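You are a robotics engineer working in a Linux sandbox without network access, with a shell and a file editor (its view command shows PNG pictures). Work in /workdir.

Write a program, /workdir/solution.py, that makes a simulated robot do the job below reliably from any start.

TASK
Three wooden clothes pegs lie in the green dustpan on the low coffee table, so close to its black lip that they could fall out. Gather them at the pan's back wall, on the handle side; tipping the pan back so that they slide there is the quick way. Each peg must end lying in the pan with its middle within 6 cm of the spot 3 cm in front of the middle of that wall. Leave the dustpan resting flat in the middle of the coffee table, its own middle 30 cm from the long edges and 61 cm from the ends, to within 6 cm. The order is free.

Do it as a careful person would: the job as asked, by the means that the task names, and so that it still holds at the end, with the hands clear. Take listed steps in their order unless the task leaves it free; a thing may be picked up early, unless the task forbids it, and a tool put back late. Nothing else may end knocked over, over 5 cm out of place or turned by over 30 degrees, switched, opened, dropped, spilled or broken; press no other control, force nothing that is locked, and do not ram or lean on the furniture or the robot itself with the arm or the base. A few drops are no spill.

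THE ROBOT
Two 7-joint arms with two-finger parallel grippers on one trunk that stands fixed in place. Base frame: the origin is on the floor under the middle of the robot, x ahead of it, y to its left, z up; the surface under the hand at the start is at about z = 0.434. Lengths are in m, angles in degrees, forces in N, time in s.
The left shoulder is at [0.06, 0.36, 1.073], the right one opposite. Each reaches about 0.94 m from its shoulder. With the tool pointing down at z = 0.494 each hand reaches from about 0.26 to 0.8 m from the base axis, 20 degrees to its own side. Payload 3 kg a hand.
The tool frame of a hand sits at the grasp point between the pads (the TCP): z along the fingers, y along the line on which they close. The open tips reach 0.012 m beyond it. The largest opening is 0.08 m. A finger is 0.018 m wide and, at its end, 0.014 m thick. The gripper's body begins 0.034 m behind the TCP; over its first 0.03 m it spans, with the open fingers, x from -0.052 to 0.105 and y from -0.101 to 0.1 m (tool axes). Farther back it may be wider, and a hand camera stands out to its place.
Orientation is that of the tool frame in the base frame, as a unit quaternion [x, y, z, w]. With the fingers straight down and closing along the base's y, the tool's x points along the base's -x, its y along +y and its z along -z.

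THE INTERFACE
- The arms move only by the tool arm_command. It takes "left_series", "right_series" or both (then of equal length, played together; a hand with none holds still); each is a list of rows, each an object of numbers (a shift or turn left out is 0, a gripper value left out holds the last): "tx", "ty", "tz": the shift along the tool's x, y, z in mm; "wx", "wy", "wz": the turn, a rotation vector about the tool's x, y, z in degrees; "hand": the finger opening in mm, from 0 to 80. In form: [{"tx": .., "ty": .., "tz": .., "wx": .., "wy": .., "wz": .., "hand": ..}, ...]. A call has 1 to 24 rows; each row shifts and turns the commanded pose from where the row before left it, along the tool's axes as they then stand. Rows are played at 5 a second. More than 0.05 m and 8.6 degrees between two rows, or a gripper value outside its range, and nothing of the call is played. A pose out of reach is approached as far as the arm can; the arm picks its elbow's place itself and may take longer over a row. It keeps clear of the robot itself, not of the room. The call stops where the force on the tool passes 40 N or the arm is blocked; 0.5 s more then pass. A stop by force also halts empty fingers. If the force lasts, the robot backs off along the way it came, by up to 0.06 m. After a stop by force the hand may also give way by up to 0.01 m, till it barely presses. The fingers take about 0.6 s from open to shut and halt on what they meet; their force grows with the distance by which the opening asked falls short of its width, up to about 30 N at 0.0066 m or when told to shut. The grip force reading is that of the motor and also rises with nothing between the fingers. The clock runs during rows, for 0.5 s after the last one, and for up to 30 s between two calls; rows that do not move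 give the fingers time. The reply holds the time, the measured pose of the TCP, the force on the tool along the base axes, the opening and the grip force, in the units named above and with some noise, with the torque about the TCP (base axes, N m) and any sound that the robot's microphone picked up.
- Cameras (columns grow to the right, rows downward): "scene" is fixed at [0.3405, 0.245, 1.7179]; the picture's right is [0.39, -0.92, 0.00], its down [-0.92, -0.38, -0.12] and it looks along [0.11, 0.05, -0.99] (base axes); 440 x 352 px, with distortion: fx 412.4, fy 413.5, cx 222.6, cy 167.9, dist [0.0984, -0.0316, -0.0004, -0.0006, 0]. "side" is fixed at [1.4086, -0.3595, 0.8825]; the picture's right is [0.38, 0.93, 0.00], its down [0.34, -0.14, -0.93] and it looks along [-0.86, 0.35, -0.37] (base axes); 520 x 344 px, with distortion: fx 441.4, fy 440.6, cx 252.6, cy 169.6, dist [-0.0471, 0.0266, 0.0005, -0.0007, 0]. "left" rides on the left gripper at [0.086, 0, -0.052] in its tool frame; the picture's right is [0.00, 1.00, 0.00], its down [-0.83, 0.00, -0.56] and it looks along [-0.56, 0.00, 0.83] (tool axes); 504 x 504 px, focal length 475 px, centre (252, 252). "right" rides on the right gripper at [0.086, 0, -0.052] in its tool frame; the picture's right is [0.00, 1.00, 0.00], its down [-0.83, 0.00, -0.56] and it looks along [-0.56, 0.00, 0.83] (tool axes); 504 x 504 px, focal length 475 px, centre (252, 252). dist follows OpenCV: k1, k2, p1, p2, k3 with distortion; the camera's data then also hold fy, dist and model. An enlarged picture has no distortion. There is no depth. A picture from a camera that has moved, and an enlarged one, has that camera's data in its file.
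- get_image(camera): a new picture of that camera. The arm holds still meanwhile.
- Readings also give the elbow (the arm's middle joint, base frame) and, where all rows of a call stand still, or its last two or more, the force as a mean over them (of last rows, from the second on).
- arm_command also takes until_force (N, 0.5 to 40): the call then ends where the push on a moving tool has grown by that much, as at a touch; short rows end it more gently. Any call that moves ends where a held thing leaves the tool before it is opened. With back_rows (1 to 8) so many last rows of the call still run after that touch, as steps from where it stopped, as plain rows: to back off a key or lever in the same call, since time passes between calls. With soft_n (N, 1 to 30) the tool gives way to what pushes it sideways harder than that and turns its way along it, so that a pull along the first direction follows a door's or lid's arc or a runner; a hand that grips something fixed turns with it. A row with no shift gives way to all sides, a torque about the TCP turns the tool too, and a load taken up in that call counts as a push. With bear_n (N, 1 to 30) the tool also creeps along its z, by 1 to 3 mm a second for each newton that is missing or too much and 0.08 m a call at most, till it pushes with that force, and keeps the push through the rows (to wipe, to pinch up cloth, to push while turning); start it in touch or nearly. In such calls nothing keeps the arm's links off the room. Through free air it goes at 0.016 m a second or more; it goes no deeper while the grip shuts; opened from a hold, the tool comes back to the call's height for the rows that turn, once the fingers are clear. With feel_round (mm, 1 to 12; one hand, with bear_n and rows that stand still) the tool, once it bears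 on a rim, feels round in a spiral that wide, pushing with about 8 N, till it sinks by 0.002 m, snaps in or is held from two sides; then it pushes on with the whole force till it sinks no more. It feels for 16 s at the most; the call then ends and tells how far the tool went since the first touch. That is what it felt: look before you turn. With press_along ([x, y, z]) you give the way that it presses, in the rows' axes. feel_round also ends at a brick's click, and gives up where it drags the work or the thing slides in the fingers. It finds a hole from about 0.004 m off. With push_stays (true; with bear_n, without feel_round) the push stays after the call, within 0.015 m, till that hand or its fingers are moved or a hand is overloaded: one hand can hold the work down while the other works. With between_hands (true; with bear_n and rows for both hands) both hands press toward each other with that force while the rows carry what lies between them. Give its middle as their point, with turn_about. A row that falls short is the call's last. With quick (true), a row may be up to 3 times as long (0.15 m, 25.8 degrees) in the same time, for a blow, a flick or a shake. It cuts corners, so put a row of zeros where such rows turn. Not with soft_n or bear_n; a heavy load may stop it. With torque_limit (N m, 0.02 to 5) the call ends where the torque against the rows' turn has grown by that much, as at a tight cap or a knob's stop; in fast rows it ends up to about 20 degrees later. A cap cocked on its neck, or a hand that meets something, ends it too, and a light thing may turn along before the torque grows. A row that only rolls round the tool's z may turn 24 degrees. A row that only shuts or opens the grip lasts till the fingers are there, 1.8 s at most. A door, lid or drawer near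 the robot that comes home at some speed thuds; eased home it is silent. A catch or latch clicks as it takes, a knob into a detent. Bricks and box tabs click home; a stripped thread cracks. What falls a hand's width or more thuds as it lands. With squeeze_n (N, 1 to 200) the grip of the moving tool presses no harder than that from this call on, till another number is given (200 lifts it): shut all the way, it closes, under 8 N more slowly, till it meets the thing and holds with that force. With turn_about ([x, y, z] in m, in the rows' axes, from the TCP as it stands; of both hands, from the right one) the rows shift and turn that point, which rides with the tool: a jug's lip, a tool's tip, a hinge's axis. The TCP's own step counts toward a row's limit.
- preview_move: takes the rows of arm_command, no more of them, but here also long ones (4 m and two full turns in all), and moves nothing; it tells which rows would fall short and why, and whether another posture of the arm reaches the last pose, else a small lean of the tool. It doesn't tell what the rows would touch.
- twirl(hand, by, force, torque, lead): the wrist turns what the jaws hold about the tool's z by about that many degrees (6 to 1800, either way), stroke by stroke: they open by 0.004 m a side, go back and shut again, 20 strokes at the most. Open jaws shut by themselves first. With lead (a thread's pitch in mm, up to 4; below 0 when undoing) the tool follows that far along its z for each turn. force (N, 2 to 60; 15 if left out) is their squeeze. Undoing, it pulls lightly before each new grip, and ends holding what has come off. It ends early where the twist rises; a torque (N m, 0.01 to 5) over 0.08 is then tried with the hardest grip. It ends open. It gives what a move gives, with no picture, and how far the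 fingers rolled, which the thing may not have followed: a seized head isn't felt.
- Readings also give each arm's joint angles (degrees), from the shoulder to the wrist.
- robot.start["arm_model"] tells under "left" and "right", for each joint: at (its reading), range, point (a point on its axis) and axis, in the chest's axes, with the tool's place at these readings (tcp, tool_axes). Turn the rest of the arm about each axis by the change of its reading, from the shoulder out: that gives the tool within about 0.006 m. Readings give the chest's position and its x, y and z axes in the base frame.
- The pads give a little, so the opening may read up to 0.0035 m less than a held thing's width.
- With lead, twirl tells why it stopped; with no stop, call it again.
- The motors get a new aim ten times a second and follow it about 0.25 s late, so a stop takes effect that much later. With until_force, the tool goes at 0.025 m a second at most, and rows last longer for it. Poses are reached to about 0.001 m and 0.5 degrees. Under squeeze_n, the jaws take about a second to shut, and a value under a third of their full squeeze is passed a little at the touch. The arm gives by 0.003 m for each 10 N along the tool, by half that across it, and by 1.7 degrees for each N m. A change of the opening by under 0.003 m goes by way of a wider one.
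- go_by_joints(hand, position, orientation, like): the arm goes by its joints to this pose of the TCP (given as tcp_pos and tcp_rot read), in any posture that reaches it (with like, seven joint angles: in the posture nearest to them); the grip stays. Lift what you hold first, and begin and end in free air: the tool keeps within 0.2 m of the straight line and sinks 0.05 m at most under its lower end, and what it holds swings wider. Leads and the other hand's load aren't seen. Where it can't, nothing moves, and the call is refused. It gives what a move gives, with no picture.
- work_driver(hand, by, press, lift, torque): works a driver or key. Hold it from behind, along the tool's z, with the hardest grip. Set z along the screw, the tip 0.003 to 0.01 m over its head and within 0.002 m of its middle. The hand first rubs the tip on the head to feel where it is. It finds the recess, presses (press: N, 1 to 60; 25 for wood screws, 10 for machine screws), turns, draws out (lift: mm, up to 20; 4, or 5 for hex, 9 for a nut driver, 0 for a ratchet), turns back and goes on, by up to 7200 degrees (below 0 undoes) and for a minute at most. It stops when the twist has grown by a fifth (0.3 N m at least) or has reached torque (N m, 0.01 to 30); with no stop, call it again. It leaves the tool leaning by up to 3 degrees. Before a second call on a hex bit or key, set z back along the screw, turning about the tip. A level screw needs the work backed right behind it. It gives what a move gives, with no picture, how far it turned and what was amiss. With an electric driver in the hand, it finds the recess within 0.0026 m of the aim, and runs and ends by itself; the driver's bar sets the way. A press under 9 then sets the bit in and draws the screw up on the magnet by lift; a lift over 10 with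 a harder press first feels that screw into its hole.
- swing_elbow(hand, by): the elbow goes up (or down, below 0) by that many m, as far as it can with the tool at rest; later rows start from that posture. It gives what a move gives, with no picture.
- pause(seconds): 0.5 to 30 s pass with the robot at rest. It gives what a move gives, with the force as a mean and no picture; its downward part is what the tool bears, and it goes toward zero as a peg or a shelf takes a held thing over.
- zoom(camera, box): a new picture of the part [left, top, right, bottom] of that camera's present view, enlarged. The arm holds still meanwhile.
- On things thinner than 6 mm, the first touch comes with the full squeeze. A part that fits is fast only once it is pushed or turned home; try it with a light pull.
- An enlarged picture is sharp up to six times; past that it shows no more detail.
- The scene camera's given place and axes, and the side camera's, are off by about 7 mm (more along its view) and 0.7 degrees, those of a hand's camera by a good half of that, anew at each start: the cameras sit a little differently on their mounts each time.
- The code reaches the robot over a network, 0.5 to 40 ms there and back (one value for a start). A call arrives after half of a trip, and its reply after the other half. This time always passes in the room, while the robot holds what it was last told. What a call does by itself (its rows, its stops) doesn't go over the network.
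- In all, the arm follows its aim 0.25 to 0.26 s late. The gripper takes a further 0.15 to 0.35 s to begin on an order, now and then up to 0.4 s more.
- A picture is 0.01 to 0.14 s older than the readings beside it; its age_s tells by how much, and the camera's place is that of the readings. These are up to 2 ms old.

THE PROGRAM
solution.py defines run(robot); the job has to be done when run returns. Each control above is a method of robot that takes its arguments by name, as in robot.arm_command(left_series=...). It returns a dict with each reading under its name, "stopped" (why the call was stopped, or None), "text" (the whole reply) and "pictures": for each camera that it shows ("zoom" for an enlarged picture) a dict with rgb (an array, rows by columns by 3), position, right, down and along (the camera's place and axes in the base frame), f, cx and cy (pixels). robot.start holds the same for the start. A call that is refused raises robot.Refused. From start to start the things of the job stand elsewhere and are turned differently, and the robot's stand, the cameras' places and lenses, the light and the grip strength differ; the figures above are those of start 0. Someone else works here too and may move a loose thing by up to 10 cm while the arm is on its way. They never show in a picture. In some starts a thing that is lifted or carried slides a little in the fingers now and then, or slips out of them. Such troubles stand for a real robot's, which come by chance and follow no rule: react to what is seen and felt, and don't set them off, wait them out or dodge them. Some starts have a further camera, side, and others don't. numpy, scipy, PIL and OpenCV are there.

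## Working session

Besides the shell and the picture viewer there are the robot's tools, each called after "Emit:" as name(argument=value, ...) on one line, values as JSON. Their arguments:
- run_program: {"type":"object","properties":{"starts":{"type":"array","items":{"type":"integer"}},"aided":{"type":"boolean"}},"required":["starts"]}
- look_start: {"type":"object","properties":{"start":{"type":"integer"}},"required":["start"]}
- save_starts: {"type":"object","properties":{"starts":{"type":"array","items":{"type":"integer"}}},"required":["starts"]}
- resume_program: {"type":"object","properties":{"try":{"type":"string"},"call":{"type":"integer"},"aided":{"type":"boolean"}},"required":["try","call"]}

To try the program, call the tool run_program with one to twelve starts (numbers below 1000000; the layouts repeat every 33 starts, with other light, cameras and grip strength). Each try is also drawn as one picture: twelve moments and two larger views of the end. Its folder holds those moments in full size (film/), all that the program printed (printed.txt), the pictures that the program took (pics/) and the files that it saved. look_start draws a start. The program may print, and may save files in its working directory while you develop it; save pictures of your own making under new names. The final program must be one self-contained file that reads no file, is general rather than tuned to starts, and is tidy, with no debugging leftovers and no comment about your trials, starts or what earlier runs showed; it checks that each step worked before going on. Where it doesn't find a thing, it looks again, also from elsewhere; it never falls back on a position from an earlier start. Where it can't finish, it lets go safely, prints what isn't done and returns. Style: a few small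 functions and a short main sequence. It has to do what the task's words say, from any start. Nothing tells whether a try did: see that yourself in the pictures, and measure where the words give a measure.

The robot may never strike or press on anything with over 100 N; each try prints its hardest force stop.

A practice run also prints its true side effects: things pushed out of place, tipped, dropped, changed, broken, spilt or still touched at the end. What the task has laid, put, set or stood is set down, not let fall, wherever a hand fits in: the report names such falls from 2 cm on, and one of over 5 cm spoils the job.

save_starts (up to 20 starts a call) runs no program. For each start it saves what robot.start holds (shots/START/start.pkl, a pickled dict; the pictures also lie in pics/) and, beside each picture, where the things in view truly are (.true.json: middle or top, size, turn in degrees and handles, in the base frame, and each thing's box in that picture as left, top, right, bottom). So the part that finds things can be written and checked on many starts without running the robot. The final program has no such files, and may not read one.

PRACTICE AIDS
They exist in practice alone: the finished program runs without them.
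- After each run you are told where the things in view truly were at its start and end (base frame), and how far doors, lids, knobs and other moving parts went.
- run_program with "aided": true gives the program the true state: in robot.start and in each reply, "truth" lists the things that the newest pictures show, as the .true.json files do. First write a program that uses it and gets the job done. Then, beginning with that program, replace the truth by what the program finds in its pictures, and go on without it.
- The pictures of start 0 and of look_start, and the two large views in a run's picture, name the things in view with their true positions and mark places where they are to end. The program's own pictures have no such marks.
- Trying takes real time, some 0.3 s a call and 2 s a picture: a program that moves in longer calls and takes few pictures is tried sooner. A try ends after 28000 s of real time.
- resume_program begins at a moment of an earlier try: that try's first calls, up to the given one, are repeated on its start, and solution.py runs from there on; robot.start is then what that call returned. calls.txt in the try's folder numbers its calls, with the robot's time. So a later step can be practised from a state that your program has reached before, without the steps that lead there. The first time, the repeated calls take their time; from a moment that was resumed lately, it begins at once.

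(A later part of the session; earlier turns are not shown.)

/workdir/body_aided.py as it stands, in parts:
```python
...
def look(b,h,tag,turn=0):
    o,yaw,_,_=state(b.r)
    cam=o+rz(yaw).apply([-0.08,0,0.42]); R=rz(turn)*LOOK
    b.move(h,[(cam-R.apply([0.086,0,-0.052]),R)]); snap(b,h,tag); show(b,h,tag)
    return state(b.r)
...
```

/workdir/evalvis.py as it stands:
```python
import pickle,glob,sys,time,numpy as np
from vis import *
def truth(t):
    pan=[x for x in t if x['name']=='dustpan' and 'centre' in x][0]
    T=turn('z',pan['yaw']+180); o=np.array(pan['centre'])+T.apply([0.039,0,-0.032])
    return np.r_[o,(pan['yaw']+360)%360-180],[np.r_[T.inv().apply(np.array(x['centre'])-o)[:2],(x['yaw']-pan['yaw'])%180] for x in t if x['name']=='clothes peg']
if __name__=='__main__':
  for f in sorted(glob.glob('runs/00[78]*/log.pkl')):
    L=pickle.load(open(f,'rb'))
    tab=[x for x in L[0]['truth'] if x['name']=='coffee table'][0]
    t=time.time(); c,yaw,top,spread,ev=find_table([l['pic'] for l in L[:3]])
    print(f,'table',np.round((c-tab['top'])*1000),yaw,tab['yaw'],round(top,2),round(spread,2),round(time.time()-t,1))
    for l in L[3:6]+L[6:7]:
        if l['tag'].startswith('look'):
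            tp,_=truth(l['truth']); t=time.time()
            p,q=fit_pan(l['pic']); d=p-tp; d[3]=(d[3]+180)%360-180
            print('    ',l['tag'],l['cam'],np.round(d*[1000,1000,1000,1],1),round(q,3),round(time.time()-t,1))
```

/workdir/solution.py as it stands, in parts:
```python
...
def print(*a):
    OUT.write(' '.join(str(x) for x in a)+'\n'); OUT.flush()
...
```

```bash
cd /workdir && cat > main.py <<'E'
"""Gather the pegs at the dustpan's back wall and leave the pan in the middle of the table.

The pan is drawn to the middle by a side wall, pegs that lie far to a side are slid inward,
and the pan is tipped back by its handle. Each step follows from a fresh look.

A pan is (x, y, z, yaw) of its own frame: the origin is under the middle of the back wall,
u points along the handle, v across the pan and h up. A peg is (u, v, yaw) in that frame.
A pose is (position, rotation) of the tool.
"""
import cv2
import numpy as np
from scipy.optimize import minimize
from scipy.spatial.transform import Rotation

TABLE_Z, TABLE_LENGTH, TABLE_WIDTH = 0.434, 1.22, 0.60
PEG_LENGTH, PEG_WIDTH = 0.072, 0.0135
PAN_MIDDLE = (-0.05, 0, 0)
PAN_HALVES = (  # corners of one half of the green tray and of the handle
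    [(-0.166, 0.1225, 0.004), (-0.166, 0.1225, 0.014), (-0.045, 0.1225, 0.05), (0.005, 0.1225, 0.05), (0.005, 0.1225, 0)],
    [(0, 0.01, 0.043), (0.04, 0.012, 0.047), (0.1, 0.012, 0.053), (0.132, 0.008, 0.056)])
PAN_UNDERSIDE = [(0.003, 0, 0), (0.133, 0, 0.045)]  # what comes nearest to the table as it tips back
HANDLE_GRIP = np.array([0.016, 0, 0.034])  # here the fingers also brace the back wall
SPOT = (-0.03, 0)
TIP_ANGLE = 32

DOWN = Rotation.from_quat([0, 1, 0, 0])
CAMERA_DOWN = DOWN * Rotation.from_euler("y", 34, degrees=True)
CAMERA_IN_TOOL = (0.086, 0, -0.052)
UP = np.array([0, 0, 1.0])


class Setback(Exception):
    """A step did not go as planned."""


class OutOfReach(Setback):
    """This arm cannot do the step."""


# ---------------------------------------------------------------- geometry

def turn(axis, degrees):
    return Rotation.from_euler(axis, degrees, degrees=True)


def in_base(pan, points):
    return np.asarray(points) @ turn("z", pan[3]).as_matrix().T + pan[:3]


def centred(middle, yaw):
    """The pan as it lies with its middle on that point."""
    return np.r_[middle - turn("z", yaw).apply(PAN_MIDDLE), yaw]


def grid(xs, ys, z):
    x, y = np.meshgrid(xs, ys, indexing="ij")
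    return np.stack([x, y, np.full_like(x, z)], -1)


def project(picture, points):
    seen = (points - picture["position"]) @ np.array([picture[k] for k in ("right", "down", "along")]).T
    xy = seen[..., :2] / np.maximum(seen[..., 2:], 1e-3)
    k1, k2 = picture.get("dist", (0, 0))[:2]
    r2 = np.minimum((xy ** 2).sum(-1, keepdims=True), 1)
    focal = picture["f"], picture.get("fy", picture["f"])
    return xy * (1 + k1 * r2 + k2 * r2 ** 2) * focal + (picture["cx"] - 0.5, picture["cy"] - 0.5)


def sample(picture, image, cells):
    """The image's values where the picture shows a grid of points; 0 out of view."""
    return cv2.remap(np.float32(image), np.float32(project(picture, cells)), None, cv2.INTER_LINEAR)


# ---------------------------------------------------------------- seeing

def channels(picture):
    return cv2.split(cv2.GaussianBlur(np.float32(picture["rgb"]), (0, 0), 0.8))


def brown(picture):
    r, g, _ = channels(picture)
    return r - g > 0.15 * (r + g + 6)


def green(picture):
    r, g, b = channels(picture)
    return g - np.maximum(r, b) > 0.17 * (g + 6)


def woodness(picture):
    r, g, b = channels(picture)
    return (r - g + 0.25 * (r - b)) / (r + g + 6)


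def find_table(pictures):
    """The middle and yaw of the table-sized rectangle that is most brown."""
    cells = grid(np.arange(-0.6, 1.6, 0.01), np.arange(-1.1, 1.1, 0.01), TABLE_Z)
    votes = np.array([sample(p, np.where(brown(p), 1, -1), cells) for p in pictures])
    evidence = np.float32(np.where(votes.max(0) > 0, 1, 0.5 * votes.min(0)))

    def scores(yaw):
        box = cv2.boxPoints(((70, 70), (100 * TABLE_WIDTH - 1, 100 * TABLE_LENGTH - 1), -yaw))
        top = cv2.fillConvexPoly(np.zeros((141, 141), np.float32), np.int32(16 * box), 1, shift=4)
        return cv2.filter2D(evidence, -1, top / top.sum(), borderType=cv2.BORDER_CONSTANT)

    yaw = max(range(180), key=lambda a: scores(a).max())
    score = scores(yaw)
    best = cells[score > score.max() - 0.008]
    if score.max() < 0.5 or np.ptp(best, axis=0).max() > 0.06:
        raise Setback("the table is not seen well enough")
    return best.mean(0), yaw


def find_green_patch(pictures, middle, yaw):
    """The middle of the largest green patch on the table."""
    cells = in_base(np.r_[middle, yaw], grid(np.arange(-0.65, 0.65, 0.01), np.arange(-0.34, 0.34, 0.01), 0.02))
    mask = np.uint8(np.max([sample(p, green(p), cells) for p in pictures], 0) > 0.5)
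    _, labels, stats, _ = cv2.connectedComponentsWithStats(mask)
    areas = stats[1:, cv2.CC_STAT_AREA]
    if areas.max(initial=0) < 100:
        raise Setback("the dustpan is not seen on the table")
    return cells[labels == 1 + areas.argmax()].mean(0)


def pan_mask(picture):
    mask = cv2.morphologyEx(np.uint8(green(picture)), cv2.MORPH_OPEN, np.ones((5, 5)))
    outlines = cv2.findContours(mask, cv2.RETR_EXTERNAL, cv2.CHAIN_APPROX_SIMPLE)[0]
    if not outlines:
        raise Setback("the dustpan is not in view")
    return cv2.drawContours(np.zeros_like(mask), [max(outlines, key=cv2.contourArea)], 0, 1, -1)


def misfit(pan, picture, mask):
    """How far the outline of a pan lying there differs from the mask, from 0 to 1."""
    drawn = np.zeros_like(mask)
    for half in PAN_HALVES:
        corners = project(picture, in_base(pan, half + [(u, -v, h) for u, v, h in half]))
        cv2.fillConvexPoly(drawn, cv2.convexHull(np.int32(16 * corners.clip(-4000, 4000))), 1, shift=4)
    return cv2.countNonZero(drawn ^ mask) / cv2.countNonZero(drawn | mask)


def refine(cost, guess, steps):
    for scale in (1, 0.3):
        simplex = np.vstack([guess, guess + scale * np.diag(steps)])
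        fit = minimize(cost, guess, method="Nelder-Mead", options=dict(initial_simplex=simplex, xatol=1, fatol=1e-4))
        guess = fit.x
    return fit.x, fit.fun


def find_pan(picture):
    mask = pan_mask(picture)
    cells = grid(np.arange(-0.3, 0.3, 0.002), np.arange(-0.3, 0.3, 0.002), 0) + np.r_[picture["position"][:2], TABLE_Z]
    inside = cells[sample(picture, mask, cells) > 0.5]
    if len(inside) < 1000:
        raise Setback("the dustpan is not in view")
    guesses = [np.r_[inside.mean(0) + turn("z", yaw).apply([0.072, 0, 0]), yaw] for yaw in range(0, 360, 6)]

    def cost(pan):
        return misfit(pan, picture, mask)

    pan, error = refine(cost, min(guesses, key=cost), [0.01, 0.01, 0.01, 3])
    if error > 0.12 or abs(pan[2] - TABLE_Z) > 0.025:
        raise Setback("the dustpan is not seen lying flat")
    return pan


def find_pegs(picture, pan):
    """The three peg-sized bars that together cover most of the wood on the pan's floor."""
    size = 0.002
    cells = grid(np.arange(-0.162, 0.003, size), np.arange(-0.114, 0.115, size), 0.013)
    wood = cells[sample(picture, woodness(picture), in_base(pan, cells)) > 0.025][:, :2]
    area = PEG_LENGTH * PEG_WIDTH / size ** 2
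    if len(wood) > 5 * area:
        return None
    bars, covers = [], []
    for yaw in range(0, 180, 5):
        along, across = np.abs((wood[:, None] - wood) @ turn("z", yaw).as_matrix()[:2, :2]).T
        cover = (along < PEG_LENGTH / 2) & (across < PEG_WIDTH / 2)
        filled = cover.sum(1) > area / 2
        bars += [(u, v, yaw) for u, v in wood[filled]]
        covers += list(cover[filled])
    if not bars:
        return None
    covers = np.float32(covers)
    triples = np.random.default_rng(0).integers(len(bars), size=(200, 3))
    for _ in range(9):
        bare = 1 - covers[triples[:, 1:]].max(1)
        triples = np.c_[triples[:, 1:], (bare @ covers.T).argmax(1)]
    best = triples[covers[triples].max(1).sum(1).argmax()]
    own_share = covers[best] @ (covers[best].sum(0) == 1) / area
    return [bars[i] for i in best] if own_share.min() > 0.45 else None


# ---------------------------------------------------------------- moving

class Arm:
    def __init__(self, robot, hand):
        self.robot, self.hand, self.reading = robot, hand, robot.start
        self.side = 1 if hand == "left" else -1

    def pose(self):
        return np.array(self.reading[self.hand + "_tcp_pos"]), Rotation.from_quat(self.reading[self.hand + "_tcp_rot"])

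    def width(self):
        return self.reading[self.hand + "_grip_width"]

    def distance(self, point):
        return np.hypot(point[0] - 0.06, point[1] - 0.36 * self.side)

    def upright(self, yaw):
        """Fingers down at this yaw or half a turn from it, whichever suits the wrist."""
        return turn("z", self.side * (60 - (60 - self.side * yaw) % 180)) * DOWN

    def picture(self, camera=None):
        camera = camera or self.hand
        return self.robot.get_image(camera=camera)["pictures"][camera]

    def rows(self, way, step, swing):
        rows, (start, rotation) = [], self.pose()
        for end, last in way:
            spin = (rotation.inv() * last).as_rotvec(degrees=True)
            count = 1 + int(max(np.linalg.norm(end - start) / step, np.linalg.norm(spin) / swing))
            for i in range(count):
                axes = rotation * Rotation.from_rotvec(spin * i / count, degrees=True)
                row = np.r_[1000 * axes.inv().apply(end - start), spin] / count
                rows.append(dict(zip(("tx", "ty", "tz", "wx", "wy", "wz"), row.tolist())))
            start, rotation = end, last
        return rows

    def reaches(self, way):
        return "fall short" not in self.robot.preview_move(**{self.hand + "_series": self.rows(way, 4, 360)})["text"]

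    def play(self, rows, **options):
        """True if all rows were played without a stop."""
        for i in range(0, len(rows), 24):
            self.reading = self.robot.arm_command(**{self.hand + "_series": rows[i:i + 24]}, **options)
            if self.reading["stopped"]:
                return False
        return True

    def move(self, way, step=0.04, swing=8, **options):
        if not self.play(self.rows(way, step, swing), **options):
            raise Setback(self.reading["stopped"])
        position, rotation = self.pose()
        if np.linalg.norm(position - way[-1][0]) > 0.008 or (rotation.inv() * way[-1][1]).magnitude() > np.radians(4):
            raise OutOfReach("a move fell short")

    def grip(self, opening):
        self.play([{"hand": opening}] * 3)

    def pinch(self, least, most, thing):
        self.grip(0)
        if not least < self.width() < most:
            raise Setback(f"the fingers missed the {thing}")

    def let_go(self, opening):
        """Open the fingers and draw them straight back, if they are down at the table."""
        position, rotation = self.pose()
        if position[2] < TABLE_Z + 0.15:
            self.grip(opening)
            self.play(self.rows([(position - rotation.apply([0, 0, 0.16]), rotation)], 0.02, 8))

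    def aim_camera(self, place, yaw=0):
        """Bring the hand's camera to that place, looking straight down."""
        rotation = turn("z", yaw) * CAMERA_DOWN
        position = place - rotation.apply(CAMERA_IN_TOOL)
        bearing = np.degrees(np.arctan2(0.36 - self.side * position[1], position[0] - 0.06))
        try:
            self.reading = self.robot.go_by_joints(
                hand=self.hand, position=position.tolist(), orientation=rotation.as_quat().tolist(),
                like=[bearing, 30, 0, 110, 0, 60, bearing + self.side * yaw])
        except self.robot.Refused as refusal:
            raise OutOfReach(refusal)
        if self.reading["stopped"]:
            raise Setback(self.reading["stopped"])

    def park(self, x=0.46, y=0.36):
        place = np.array([x, self.side * y, 1.19])
        position, rotation = self.pose()
        if np.linalg.norm(position + rotation.apply(CAMERA_IN_TOOL) - place) > 0.02:
            self.aim_camera(place)


# ---------------------------------------------------------------- steps

def survey(arms):
    """The table's middle and the dustpan's rough place, seen from high up."""
    pictures = []
    for x, y in ((0.46, 0.36), (0.6, 0.2), (0.35, 0.55)):
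        for arm in arms:
            arm.park(x, y)
        pictures += [arms[0].picture("scene")] + [arm.picture() for arm in arms]
        try:
            middle, yaw = find_table(pictures)
            return middle, find_green_patch(pictures, middle, yaw)
        except Setback as setback:
            trouble = setback
    raise trouble


def inspect(arm, place):
    """The pan and its pegs. Two views a quarter turn apart cancel the camera's mounting error."""
    views = []
    for yaw in (0, -90 * arm.side):
        arm.aim_camera(np.r_[place[:2], TABLE_Z + 0.42], yaw)
        picture = arm.picture()
        views.append((picture, find_pan(picture)))
        place = in_base(views[-1][1], (-0.11, 0, 0))
    first, second = (complex(*pan[:2]) for _, pan in views)
    if abs(second - first) > 0.03:
        raise Setback("the dustpan has been moved")
    quarter = -1j * arm.side
    origin = (second - quarter * first) / (1 - quarter)
    pegs = find_pegs(*views[1]) or find_pegs(*views[0])
    return np.array([origin.real, origin.imag, TABLE_Z, views[1][1][3]]), pegs


def approach(arm, pan, pose, opening):
    """Hover over a grasp, see that the pan is still there, and come down gently."""
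    position, rotation = pose
    arm.move([(position + 0.08 * UP, rotation)])
    arm.grip(opening)
    picture = arm.picture()
    mask = pan_mask(picture)
    shift, error = refine(lambda xy: misfit(pan + np.r_[xy, 0, 0], picture, mask), np.zeros(2), [0.01, 0.01])
    if np.linalg.norm(shift) > 0.025 or error > 0.4:
        raise Setback("the dustpan has been moved")
    arm.move([pose], step=0.004, until_force=5)


def draw_to_middle(arm, pan, middle):
    """Pinch a side wall and slide the pan toward the middle, as far as the arm reaches."""
    wall = min((in_base(pan, (-0.06, v, 0.032)) for v in (-0.121, 0.121)), key=arm.distance)
    rotation = arm.upright(pan[3])
    for share in (1, 0.75, 0.5):
        end = wall + share * (middle - in_base(pan, PAN_MIDDLE))
        if arm.reaches([(wall + 0.08 * UP, rotation), (wall, rotation), (end, rotation)]):
            break
    else:
        raise OutOfReach("the pan's side wall is out of reach")
    approach(arm, pan, (wall, rotation), 50)
    arm.pinch(0.001, 0.008, "side wall")
    arm.move([(wall + 0.003 * UP, rotation), (end + 0.003 * UP, rotation), (end, rotation)], step=0.012)
    arm.let_go(50)
    return in_base(pan, (-0.11, 0, 0)) + end - wall


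def slide_inward(arm, pan, peg, pegs):
    """Pinch a peg's outer end and slide it toward the centre line, in a lane that the others leave free."""
    u, v, yaw = peg
    outward = np.sign(v)
    lane = max(np.arange(-0.15, -0.109, 0.001),
               key=lambda at: min([0.02] + [abs(at - p[0]) for p in pegs if p != peg]) - 0.1 * abs(at - u))
    pinch = np.array([u, v, 0.0185]) + turn("z", yaw).apply([0.022 * outward, 0, 0])
    rotation = arm.upright(pan[3] + yaw)
    grasp = in_base(pan, pinch), rotation
    way = [(in_base(pan, (lane, at + 0.022 * outward, 0.0195)), turn("z", 90 - yaw) * rotation) for at in (v, 0.02 * outward)]
    if not arm.reaches([grasp] + way):
        raise OutOfReach("a peg is out of reach")
    approach(arm, pan, grasp, 36)
    arm.pinch(0.005, 0.02, "peg")
    arm.move(way, step=0.006, swing=4)
    arm.let_go(20)


def holding(pan, hold, tilt, clearance):
    """The tool's pose with the pan held by its handle, tipped back and that far above the table."""
    rotation = turn("z", pan[3]) * turn("y", tilt)
    lowest = rotation.apply(PAN_UNDERSIDE)[:, 2].min()
    return pan[:3] + rotation.apply(HANDLE_GRIP) + (clearance - lowest) * UP, rotation * hold


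def plan_tipping(arm, pan, hold, middle):
    """Where the arm can tip the pan with some range to spare, and where it then sets it down."""
    position, rotation = holding(pan, hold, 0, 0)
    for swivel in (0, -30, 30, -60, 60):
        rest = centred(middle, pan[3] + swivel)
        for shift in (0, -0.05, 0.05):
            site = rest + (shift, 0, 0, 0)
            tipping = [holding(site, hold, tilt, 0.01) for tilt in (8, 19, TIP_ANGLE, TIP_ANGLE + 6)]
            if arm.reaches([(position + 0.08 * UP, rotation), (position, rotation)] + tipping + [holding(rest, hold, 0, -0.005)]):
                return site, rest
    raise OutOfReach("the pan cannot be tipped from here")


def tip_back(arm, pan, middle):
    """Tip the pan by its handle till the pegs slide to the wall, and set it down in the middle."""
    hold = turn("y", 6) * turn("z", -pan[3]) * arm.upright(pan[3])
    site, rest = plan_tipping(arm, pan, hold, middle)
    position, rotation = holding(pan, hold, 0, 0)
    along = turn("z", pan[3]).apply([1, 0, 0])
    approach(arm, pan, (position + 0.016 * along, rotation), 50)
    pan = pan - np.r_[0.005 * along, 0]  # the fingers push the wall a little, so that they surely lie against it
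    arm.move([holding(pan, hold, 0, 0)], step=0.004)
    arm.pinch(0.016, 0.03, "handle")
    try:
        arm.move([holding(pan, hold, 8, 0.01)], step=0.005, swing=2)
        arm.move([holding(site, hold, tilt, 0.01) for tilt in (8, 19, TIP_ANGLE)], step=0.01, swing=4)
        arm.move([arm.pose()] * 5)
    finally:
        if arm.width() > 0.016:
            arm.play(arm.rows([holding(site, hold, 8, 0.015), holding(rest, hold, 0, 0.015)], 0.01, 4))
            arm.play(arm.rows([holding(rest, hold, 0, -0.005)], 0.002, 1), until_force=5)
    arm.let_go(50)
    return in_base(rest, (-0.11, 0, 0))


def next_step(arm, pan, pegs, middle):
    """Do the next thing that is wanting. Gives the pan's place then, or None if all is done."""
    if np.linalg.norm(in_base(pan, PAN_MIDDLE) - middle) > 0.025:
        return draw_to_middle(arm, pan, middle)
    if not pegs:
        raise Setback("three pegs are not seen in the pan")
    if all(np.hypot(u - SPOT[0], v - SPOT[1]) < 0.055 for u, v, _ in pegs):
        return None
    strays = [peg for peg in pegs if abs(peg[1]) > 0.035 and peg[0] < -0.1]
    if strays:
        slide_inward(arm, pan, max(strays, key=lambda peg: peg[0]), pegs)
        return in_base(pan, (-0.11, 0, 0))
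    return tip_back(arm, pan, middle)


def run(robot):
    arms = [Arm(robot, hand) for hand in ("left", "right")]
    place = shunned = None
    for _ in range(12):
        arm = arms[0]
        try:
            if place is None:
                middle, place = survey(arms)
            arm, other = sorted(arms, key=lambda a: (a is shunned, a.distance(place)))
            other.park()
            pan, pegs = inspect(arm, place)
            place, shunned = next_step(arm, pan, pegs, middle), None
            if place is None:
                print("Done: the pegs lie at the back wall and the dustpan rests in the middle of the table.")
                return
        except (Setback, robot.Refused) as setback:
            print(f"Setback: {setback}")
            arm.let_go(min(1000 * arm.width() + 20, 80))
            place, shunned = None, arm if isinstance(setback, OutOfReach) else None
    print("Not done.")
E
cat > wrap.py <<'E'


# ---- development wrapper
_run = run
import pickle, time, builtins
_OUT = open('trace.txt', 'w')
def _log(*a):
    _OUT.write(' '.join(str(x) for x in a) + '\n'); _OUT.flush()
def _state(r):
    t = r.get('truth') or []
    pans = [x for x in t if x['name'] == 'dustpan' and 'centre' in x]
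    if not pans: return ''
    pan = pans[0]
    T = turn('z', pan['yaw'] + 180) * turn('y', pan['tilt'])
    o = np.array(pan['centre']) + T.apply([0.039, 0, -0.032])
    pegs = [np.round(T.inv().apply(np.array(x['centre']) - o) * 1000).astype(int).tolist() + [round((x['yaw'] - pan['yaw']) % 180)] for x in t if x['name'] == 'clothes peg']
    return f"pan {np.round(o,3).tolist()} {(pan['yaw']+360)%360-180} tilt {pan['tilt']} {pegs}"
class _Proxy:
    def __init__(s, robot): s.robot = robot; s.start = robot.start; s.Refused = robot.Refused; s.n = 0; s.last = robot.start
    def __getattr__(s, name):
        def call(**k):
            s.n += 1
            try: r = getattr(s.robot, name)(**k)
            except s.Refused as e: _log(s.n, name, 'REFUSED', e); raise
            if name == 'preview_move': _log(s.n, name, r['text'][:160].replace('\n', ' ')); return r
            s.last = r if 'truth' in r else s.last
            h = k.get('hand') or ('left' if 'left_series' in k else 'right' if 'right_series' in k else None)
            if h: _log(s.n, name[:3], h, r['t'], r[h + '_tcp_pos'], 'F', r[h + '_contact_force'], 'w', r[h + '_grip_width'], 'q', [round(q) for q in r[h + '_joint angles']], _state(r), ('STOP ' + r['stopped'][:110]) if r['stopped'] else '', *[l for l in r['text'].split('\n') if 'sound' in l or 'hear' in l])
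            else: _log(s.n, name, k)
            return r
        return call
def _trace(name):
    f = globals()[name]
    def g(*a, **k):
        t = time.process_time()
        try: r = f(*a, **k)
        except Setback as e: _log('   ', name, 'RAISED', e); raise
        _log('   ', name, '->', repr(r).replace('np.float64', '').replace('\n', ' ')[:260], round(time.process_time() - t, 1)); return r
    globals()[name] = g
for _n in ('find_table', 'find_green_patch', 'refine', 'find_pegs', 'inspect', 'plan_tipping', 'draw_to_middle', 'slide_inward', 'tip_back'): _trace(_n)
np.set_printoptions(precision=4, suppress=True)
def run(robot):
    p = _Proxy(robot); _log('start', _state(robot.start))
    _run(p)
    t = p.last.get('truth')
    if t:
        tab = [x for x in robot.start['truth'] + t if x['name'] == 'coffee table'][0]
        pan = [x for x in t if x['name'] == 'dustpan' and 'centre' in x][0]
        T = turn('z', pan['yaw'] + 180); spot = np.array(pan['centre']) + T.apply([0.009, 0, 0])
        d = [round(1000 * float(np.hypot(*(np.array(x['centre']) - spot)[:2]))) for x in t if x['name'] == 'clothes peg']
        _log('RESULT t', p.last['t'], 'calls', p.n, 'pan off', round(1000 * float(np.hypot(*(np.array(pan['centre']) - tab['top'])[:2]))), 'tilt', pan['tilt'], 'yaw', (pan['yaw'] + 360) % 360 - 180, 'pegs', d, 'table', tab['top'])
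E
cat main.py wrap.py > solution.py && python3 - <<'E'
import pickle,glob,time,numpy as np
import main as m
from evalvis import truth
for f in sorted(glob.glob('runs/00[78]*/log.pkl'))[:11:2]:
    L=pickle.load(open(f,'rb'))
    t=time.time(); pics=[l['pic'] for l in L[:3]]
    mid,yaw=m.find_table(pics); pl=m.find_green_patch(pics,mid,yaw)
    pan=m.find_pan(L[3]['pic']); print(f,mid.round(3),yaw,pl.round(3),pan.round(3),truth(L[3]['truth'])[0].round(3),np.round(m.find_pegs(L[3]['pic'],pan),3).tolist(),round(time.time()-t,1))
E
```

```text
runs/007_start4/log.pkl [0.45  0.18  0.434] 87 [ 0.512 -0.103  0.454] [ 0.578 -0.099  0.429  0.105] [ 0.577 -0.102  0.434  0.   ] [[-0.132, -0.048, 90.0], [-0.146, 0.012, 90.0], [-0.132, 0.052, 90.0]] 5.1
runs/008_start13/log.pkl [ 0.45  -0.145  0.434] 88 [0.548 0.094 0.454] [4.78000e-01 1.01000e-01 4.38000e-01 1.80424e+02] [ 4.84e-01  1.00e-01  4.34e-01 -1.80e+02] [[-0.132, -0.048, 90.0], [-0.13, 0.052, 90.0], [-0.144, 0.01, 90.0]] 4.4
runs/008_start23/log.pkl [ 0.446 -0.142  0.434] 87 [0.517 0.095 0.454] [4.52000e-01 9.90000e-02 4.28000e-01 1.80443e+02] [ 4.56e-01  1.00e-01  4.34e-01 -1.80e+02] [[-0.132, 0.054, 90.0], [-0.132, -0.048, 90.0], [-0.146, 0.012, 90.0]] 3.9
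runs/008_start3/log.pkl [0.45  0.09  0.434] 88 [ 0.478 -0.16   0.454] [ 0.542 -0.152  0.431 -0.39 ] [ 0.538 -0.15   0.434  0.   ] [[-0.146, 0.01, 90.0], [-0.134, -0.048, 90.0], [-0.132, 0.052, 90.0]] 4.5
runs/008_start5/log.pkl [0.45  0.195 0.434] 87 [0.519 0.005 0.454] [ 0.575  0.002  0.429 -0.169] [ 0.577 -0.001  0.434  0.   ] [[-0.132, -0.048, 90.0], [-0.132, 0.052, 90.0], [-0.146, 0.01, 90.0]] 4.7
runs/008_start9/log.pkl [0.495 0.095 0.434] 88 [ 0.562 -0.269  0.454] [ 0.633 -0.27   0.426  0.214] [ 0.627 -0.271  0.434  0.   ] [[-0.132, -0.048, 90.0], [-0.132, 0.052, 90.0], [-0.146, 0.012, 90.0]] 4.6
```

Emit:
run_program(starts=[0,2,13,24], aided=true)

```text
start 0: the program crashed; ended at 117 s after 67 calls; force stops 0; side effects: none; picture: runs/010_start0/film.png
truly, at the start (base frame, m): clothes peg middle [0.496, -0.052, 0.443], turned 88.0 degrees; dustpan top [0.55, -0.002, 0.439], turned 180.0 degrees; clothes peg middle [0.483, 0.007, 0.443], turned 90.0 degrees; clothes peg middle [0.496, 0.048, 0.443], turned 92.0 degrees; dustpan middle [0.588, -0.002, 0.466], turned 180.0 degrees; coffee table top [0.498, 0.191, 0.434], turned 87.0 degrees
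truly, at the end (base frame, m): clothes peg middle [0.518, 0.167, 0.442], turned 89.0 degrees; dustpan top [0.457, 0.191, 0.439], turned 180.0 degrees; clothes peg middle [0.506, 0.201, 0.442], turned 68.0 degrees; clothes peg middle [0.531, 0.21, 0.442], turned 89.0 degrees; dustpan middle [0.495, 0.19, 0.466], turned 180.0 degrees; coffee table top [0.498, 0.191, 0.434], turned 87.0 degrees
Done: the pegs lie at the back wall and the dustpan rests in the middle of the table.
Traceback (most recent call last):
  File "solution.py", line 493, in run
    _log('RESULT t', p.last['t'], 'calls', p.n, 'pan off', round(1000 * float(np.hypot(*(np.array(pan['centre']) - tab['top'])[:2]))), 'tilt', pan['tilt'], 'yaw', (pan['yaw'] + 360) % 360 - 180, 'pegs', d, 'table', tab['top'])
                     ~~~~~~^^^^^
KeyError: 't'

start 2: the program crashed; ended at 117 s after 67 calls; force stops 0; side effects: none; picture: runs/010_start2/film.png
truly, at the start (base frame, m): clothes peg middle [0.51, -0.198, 0.443], turned 133.0 degrees; dustpan top [0.513, -0.124, 0.439], turned -135.0 degrees; clothes peg middle [0.459, -0.165, 0.443], turned 135.0 degrees; clothes peg middle [0.439, -0.126, 0.443], turned 137.0 degrees; dustpan middle [0.539, -0.097, 0.466], turned -135.0 degrees; coffee table top [0.429, 0.134, 0.434], turned 132.0 degrees
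truly, at the end (base frame, m): clothes peg middle [0.48, 0.13, 0.442], turned 136.0 degrees; dustpan top [0.413, 0.092, 0.439], turned -134.0 degrees; clothes peg middle [0.449, 0.124, 0.442], turned 129.0 degrees; clothes peg middle [0.441, 0.153, 0.442], turned 129.0 degrees; dustpan middle [0.44, 0.119, 0.466], turned -134.0 degrees; coffee table top [0.429, 0.134, 0.434], turned 132.0 degrees
Done: the pegs lie at the back wall and the dustpan rests in the middle of the table.
Traceback (most recent call last):
  File "solution.py", line 493, in run
    _log('RESULT t', p.last['t'], 'calls', p.n, 'pan off', round(1000 * float(np.hypot(*(np.array(pan['centre']) - tab['top'])[:2]))), 'tilt', pan['tilt'], 'yaw', (pan['yaw'] + 360) % 360 - 180, 'pegs', d, 'table', tab['top'])
                     ~~~~~~^^^^^
KeyError: 't'

start 13: the program crashed; ended at 118 s after 70 calls; force stops 0; side effects: none; picture: runs/010_start13/film.png
truly, at the start (base frame, m): clothes peg middle [0.615, 0.15, 0.443], turned -92.0 degrees; dustpan top [0.561, 0.1, 0.439], turned 0.0 degrees; clothes peg middle [0.628, 0.091, 0.443], turned -90.0 degrees; clothes peg middle [0.615, 0.05, 0.443], turned -88.0 degrees; dustpan middle [0.523, 0.1, 0.466], turned 0.0 degrees; coffee table top [0.452, -0.141, 0.434], turned -93.0 degrees
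truly, at the end (base frame, m): clothes peg middle [0.43, -0.107, 0.442], turned -112.0 degrees; dustpan top [0.474, -0.159, 0.439], turned -30.0 degrees; clothes peg middle [0.43, -0.143, 0.442], turned -135.0 degrees; clothes peg middle [0.397, -0.145, 0.442], turned -120.0 degrees; dustpan middle [0.441, -0.14, 0.466], turned -30.0 degrees; coffee table top [0.452, -0.141, 0.434], turned -93.0 degrees
Done: the pegs lie at the back wall and the dustpan rests in the middle of the table.
Traceback (most recent call last):
  File "solution.py", line 493, in run
    _log('RESULT t', p.last['t'], 'calls', p.n, 'pan off', round(1000 * float(np.hypot(*(np.array(pan['centre']) - tab['top'])[:2]))), 'tilt', pan['tilt'], 'yaw', (pan['yaw'] + 360) % 360 - 180, 'pegs', d, 'table', tab['top'])
                     ~~~~~~^^^^^
KeyError: 't'

start 24: the program crashed; ended at 121 s after 68 calls; force stops 0; side effects: none; picture: runs/010_start24/film.png
truly, at the start (base frame, m): clothes peg middle [0.446, -0.35, 0.443], turned 88.0 degrees; dustpan top [0.5, -0.3, 0.439], turned 180.0 degrees; clothes peg middle [0.433, -0.291, 0.443], turned 90.0 degrees; clothes peg middle [0.446, -0.25, 0.443], turned 92.0 degrees; dustpan middle [0.538, -0.3, 0.466], turned 180.0 degrees; coffee table top [0.448, 0.091, 0.434], turned 87.0 degrees
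truly, at the end (base frame, m): clothes peg middle [0.483, 0.055, 0.442], turned 103.0 degrees; dustpan top [0.418, 0.088, 0.439], turned -180.0 degrees; clothes peg middle [0.468, 0.1, 0.442], turned 69.0 degrees; clothes peg middle [0.492, 0.107, 0.442], turned 90.0 degrees; dustpan middle [0.456, 0.088, 0.466], turned -180.0 degrees; coffee table top [0.448, 0.091, 0.434], turned 87.0 degrees
Done: the pegs lie at the back wall and the dustpan rests in the middle of the table.
Traceback (most recent call last):
  File "solution.py", line 493, in run
    _log('RESULT t', p.last['t'], 'calls', p.n, 'pan off', round(1000 * float(np.hypot(*(np.array(pan['centre']) - tab['top'])[:2]))), 'tilt', pan['tilt'], 'yaw', (pan['yaw'] + 360) % 360 - 180, 'pegs', d, 'table', tab['top'])
                     ~~~~~~^^^^^
KeyError: 't'
```

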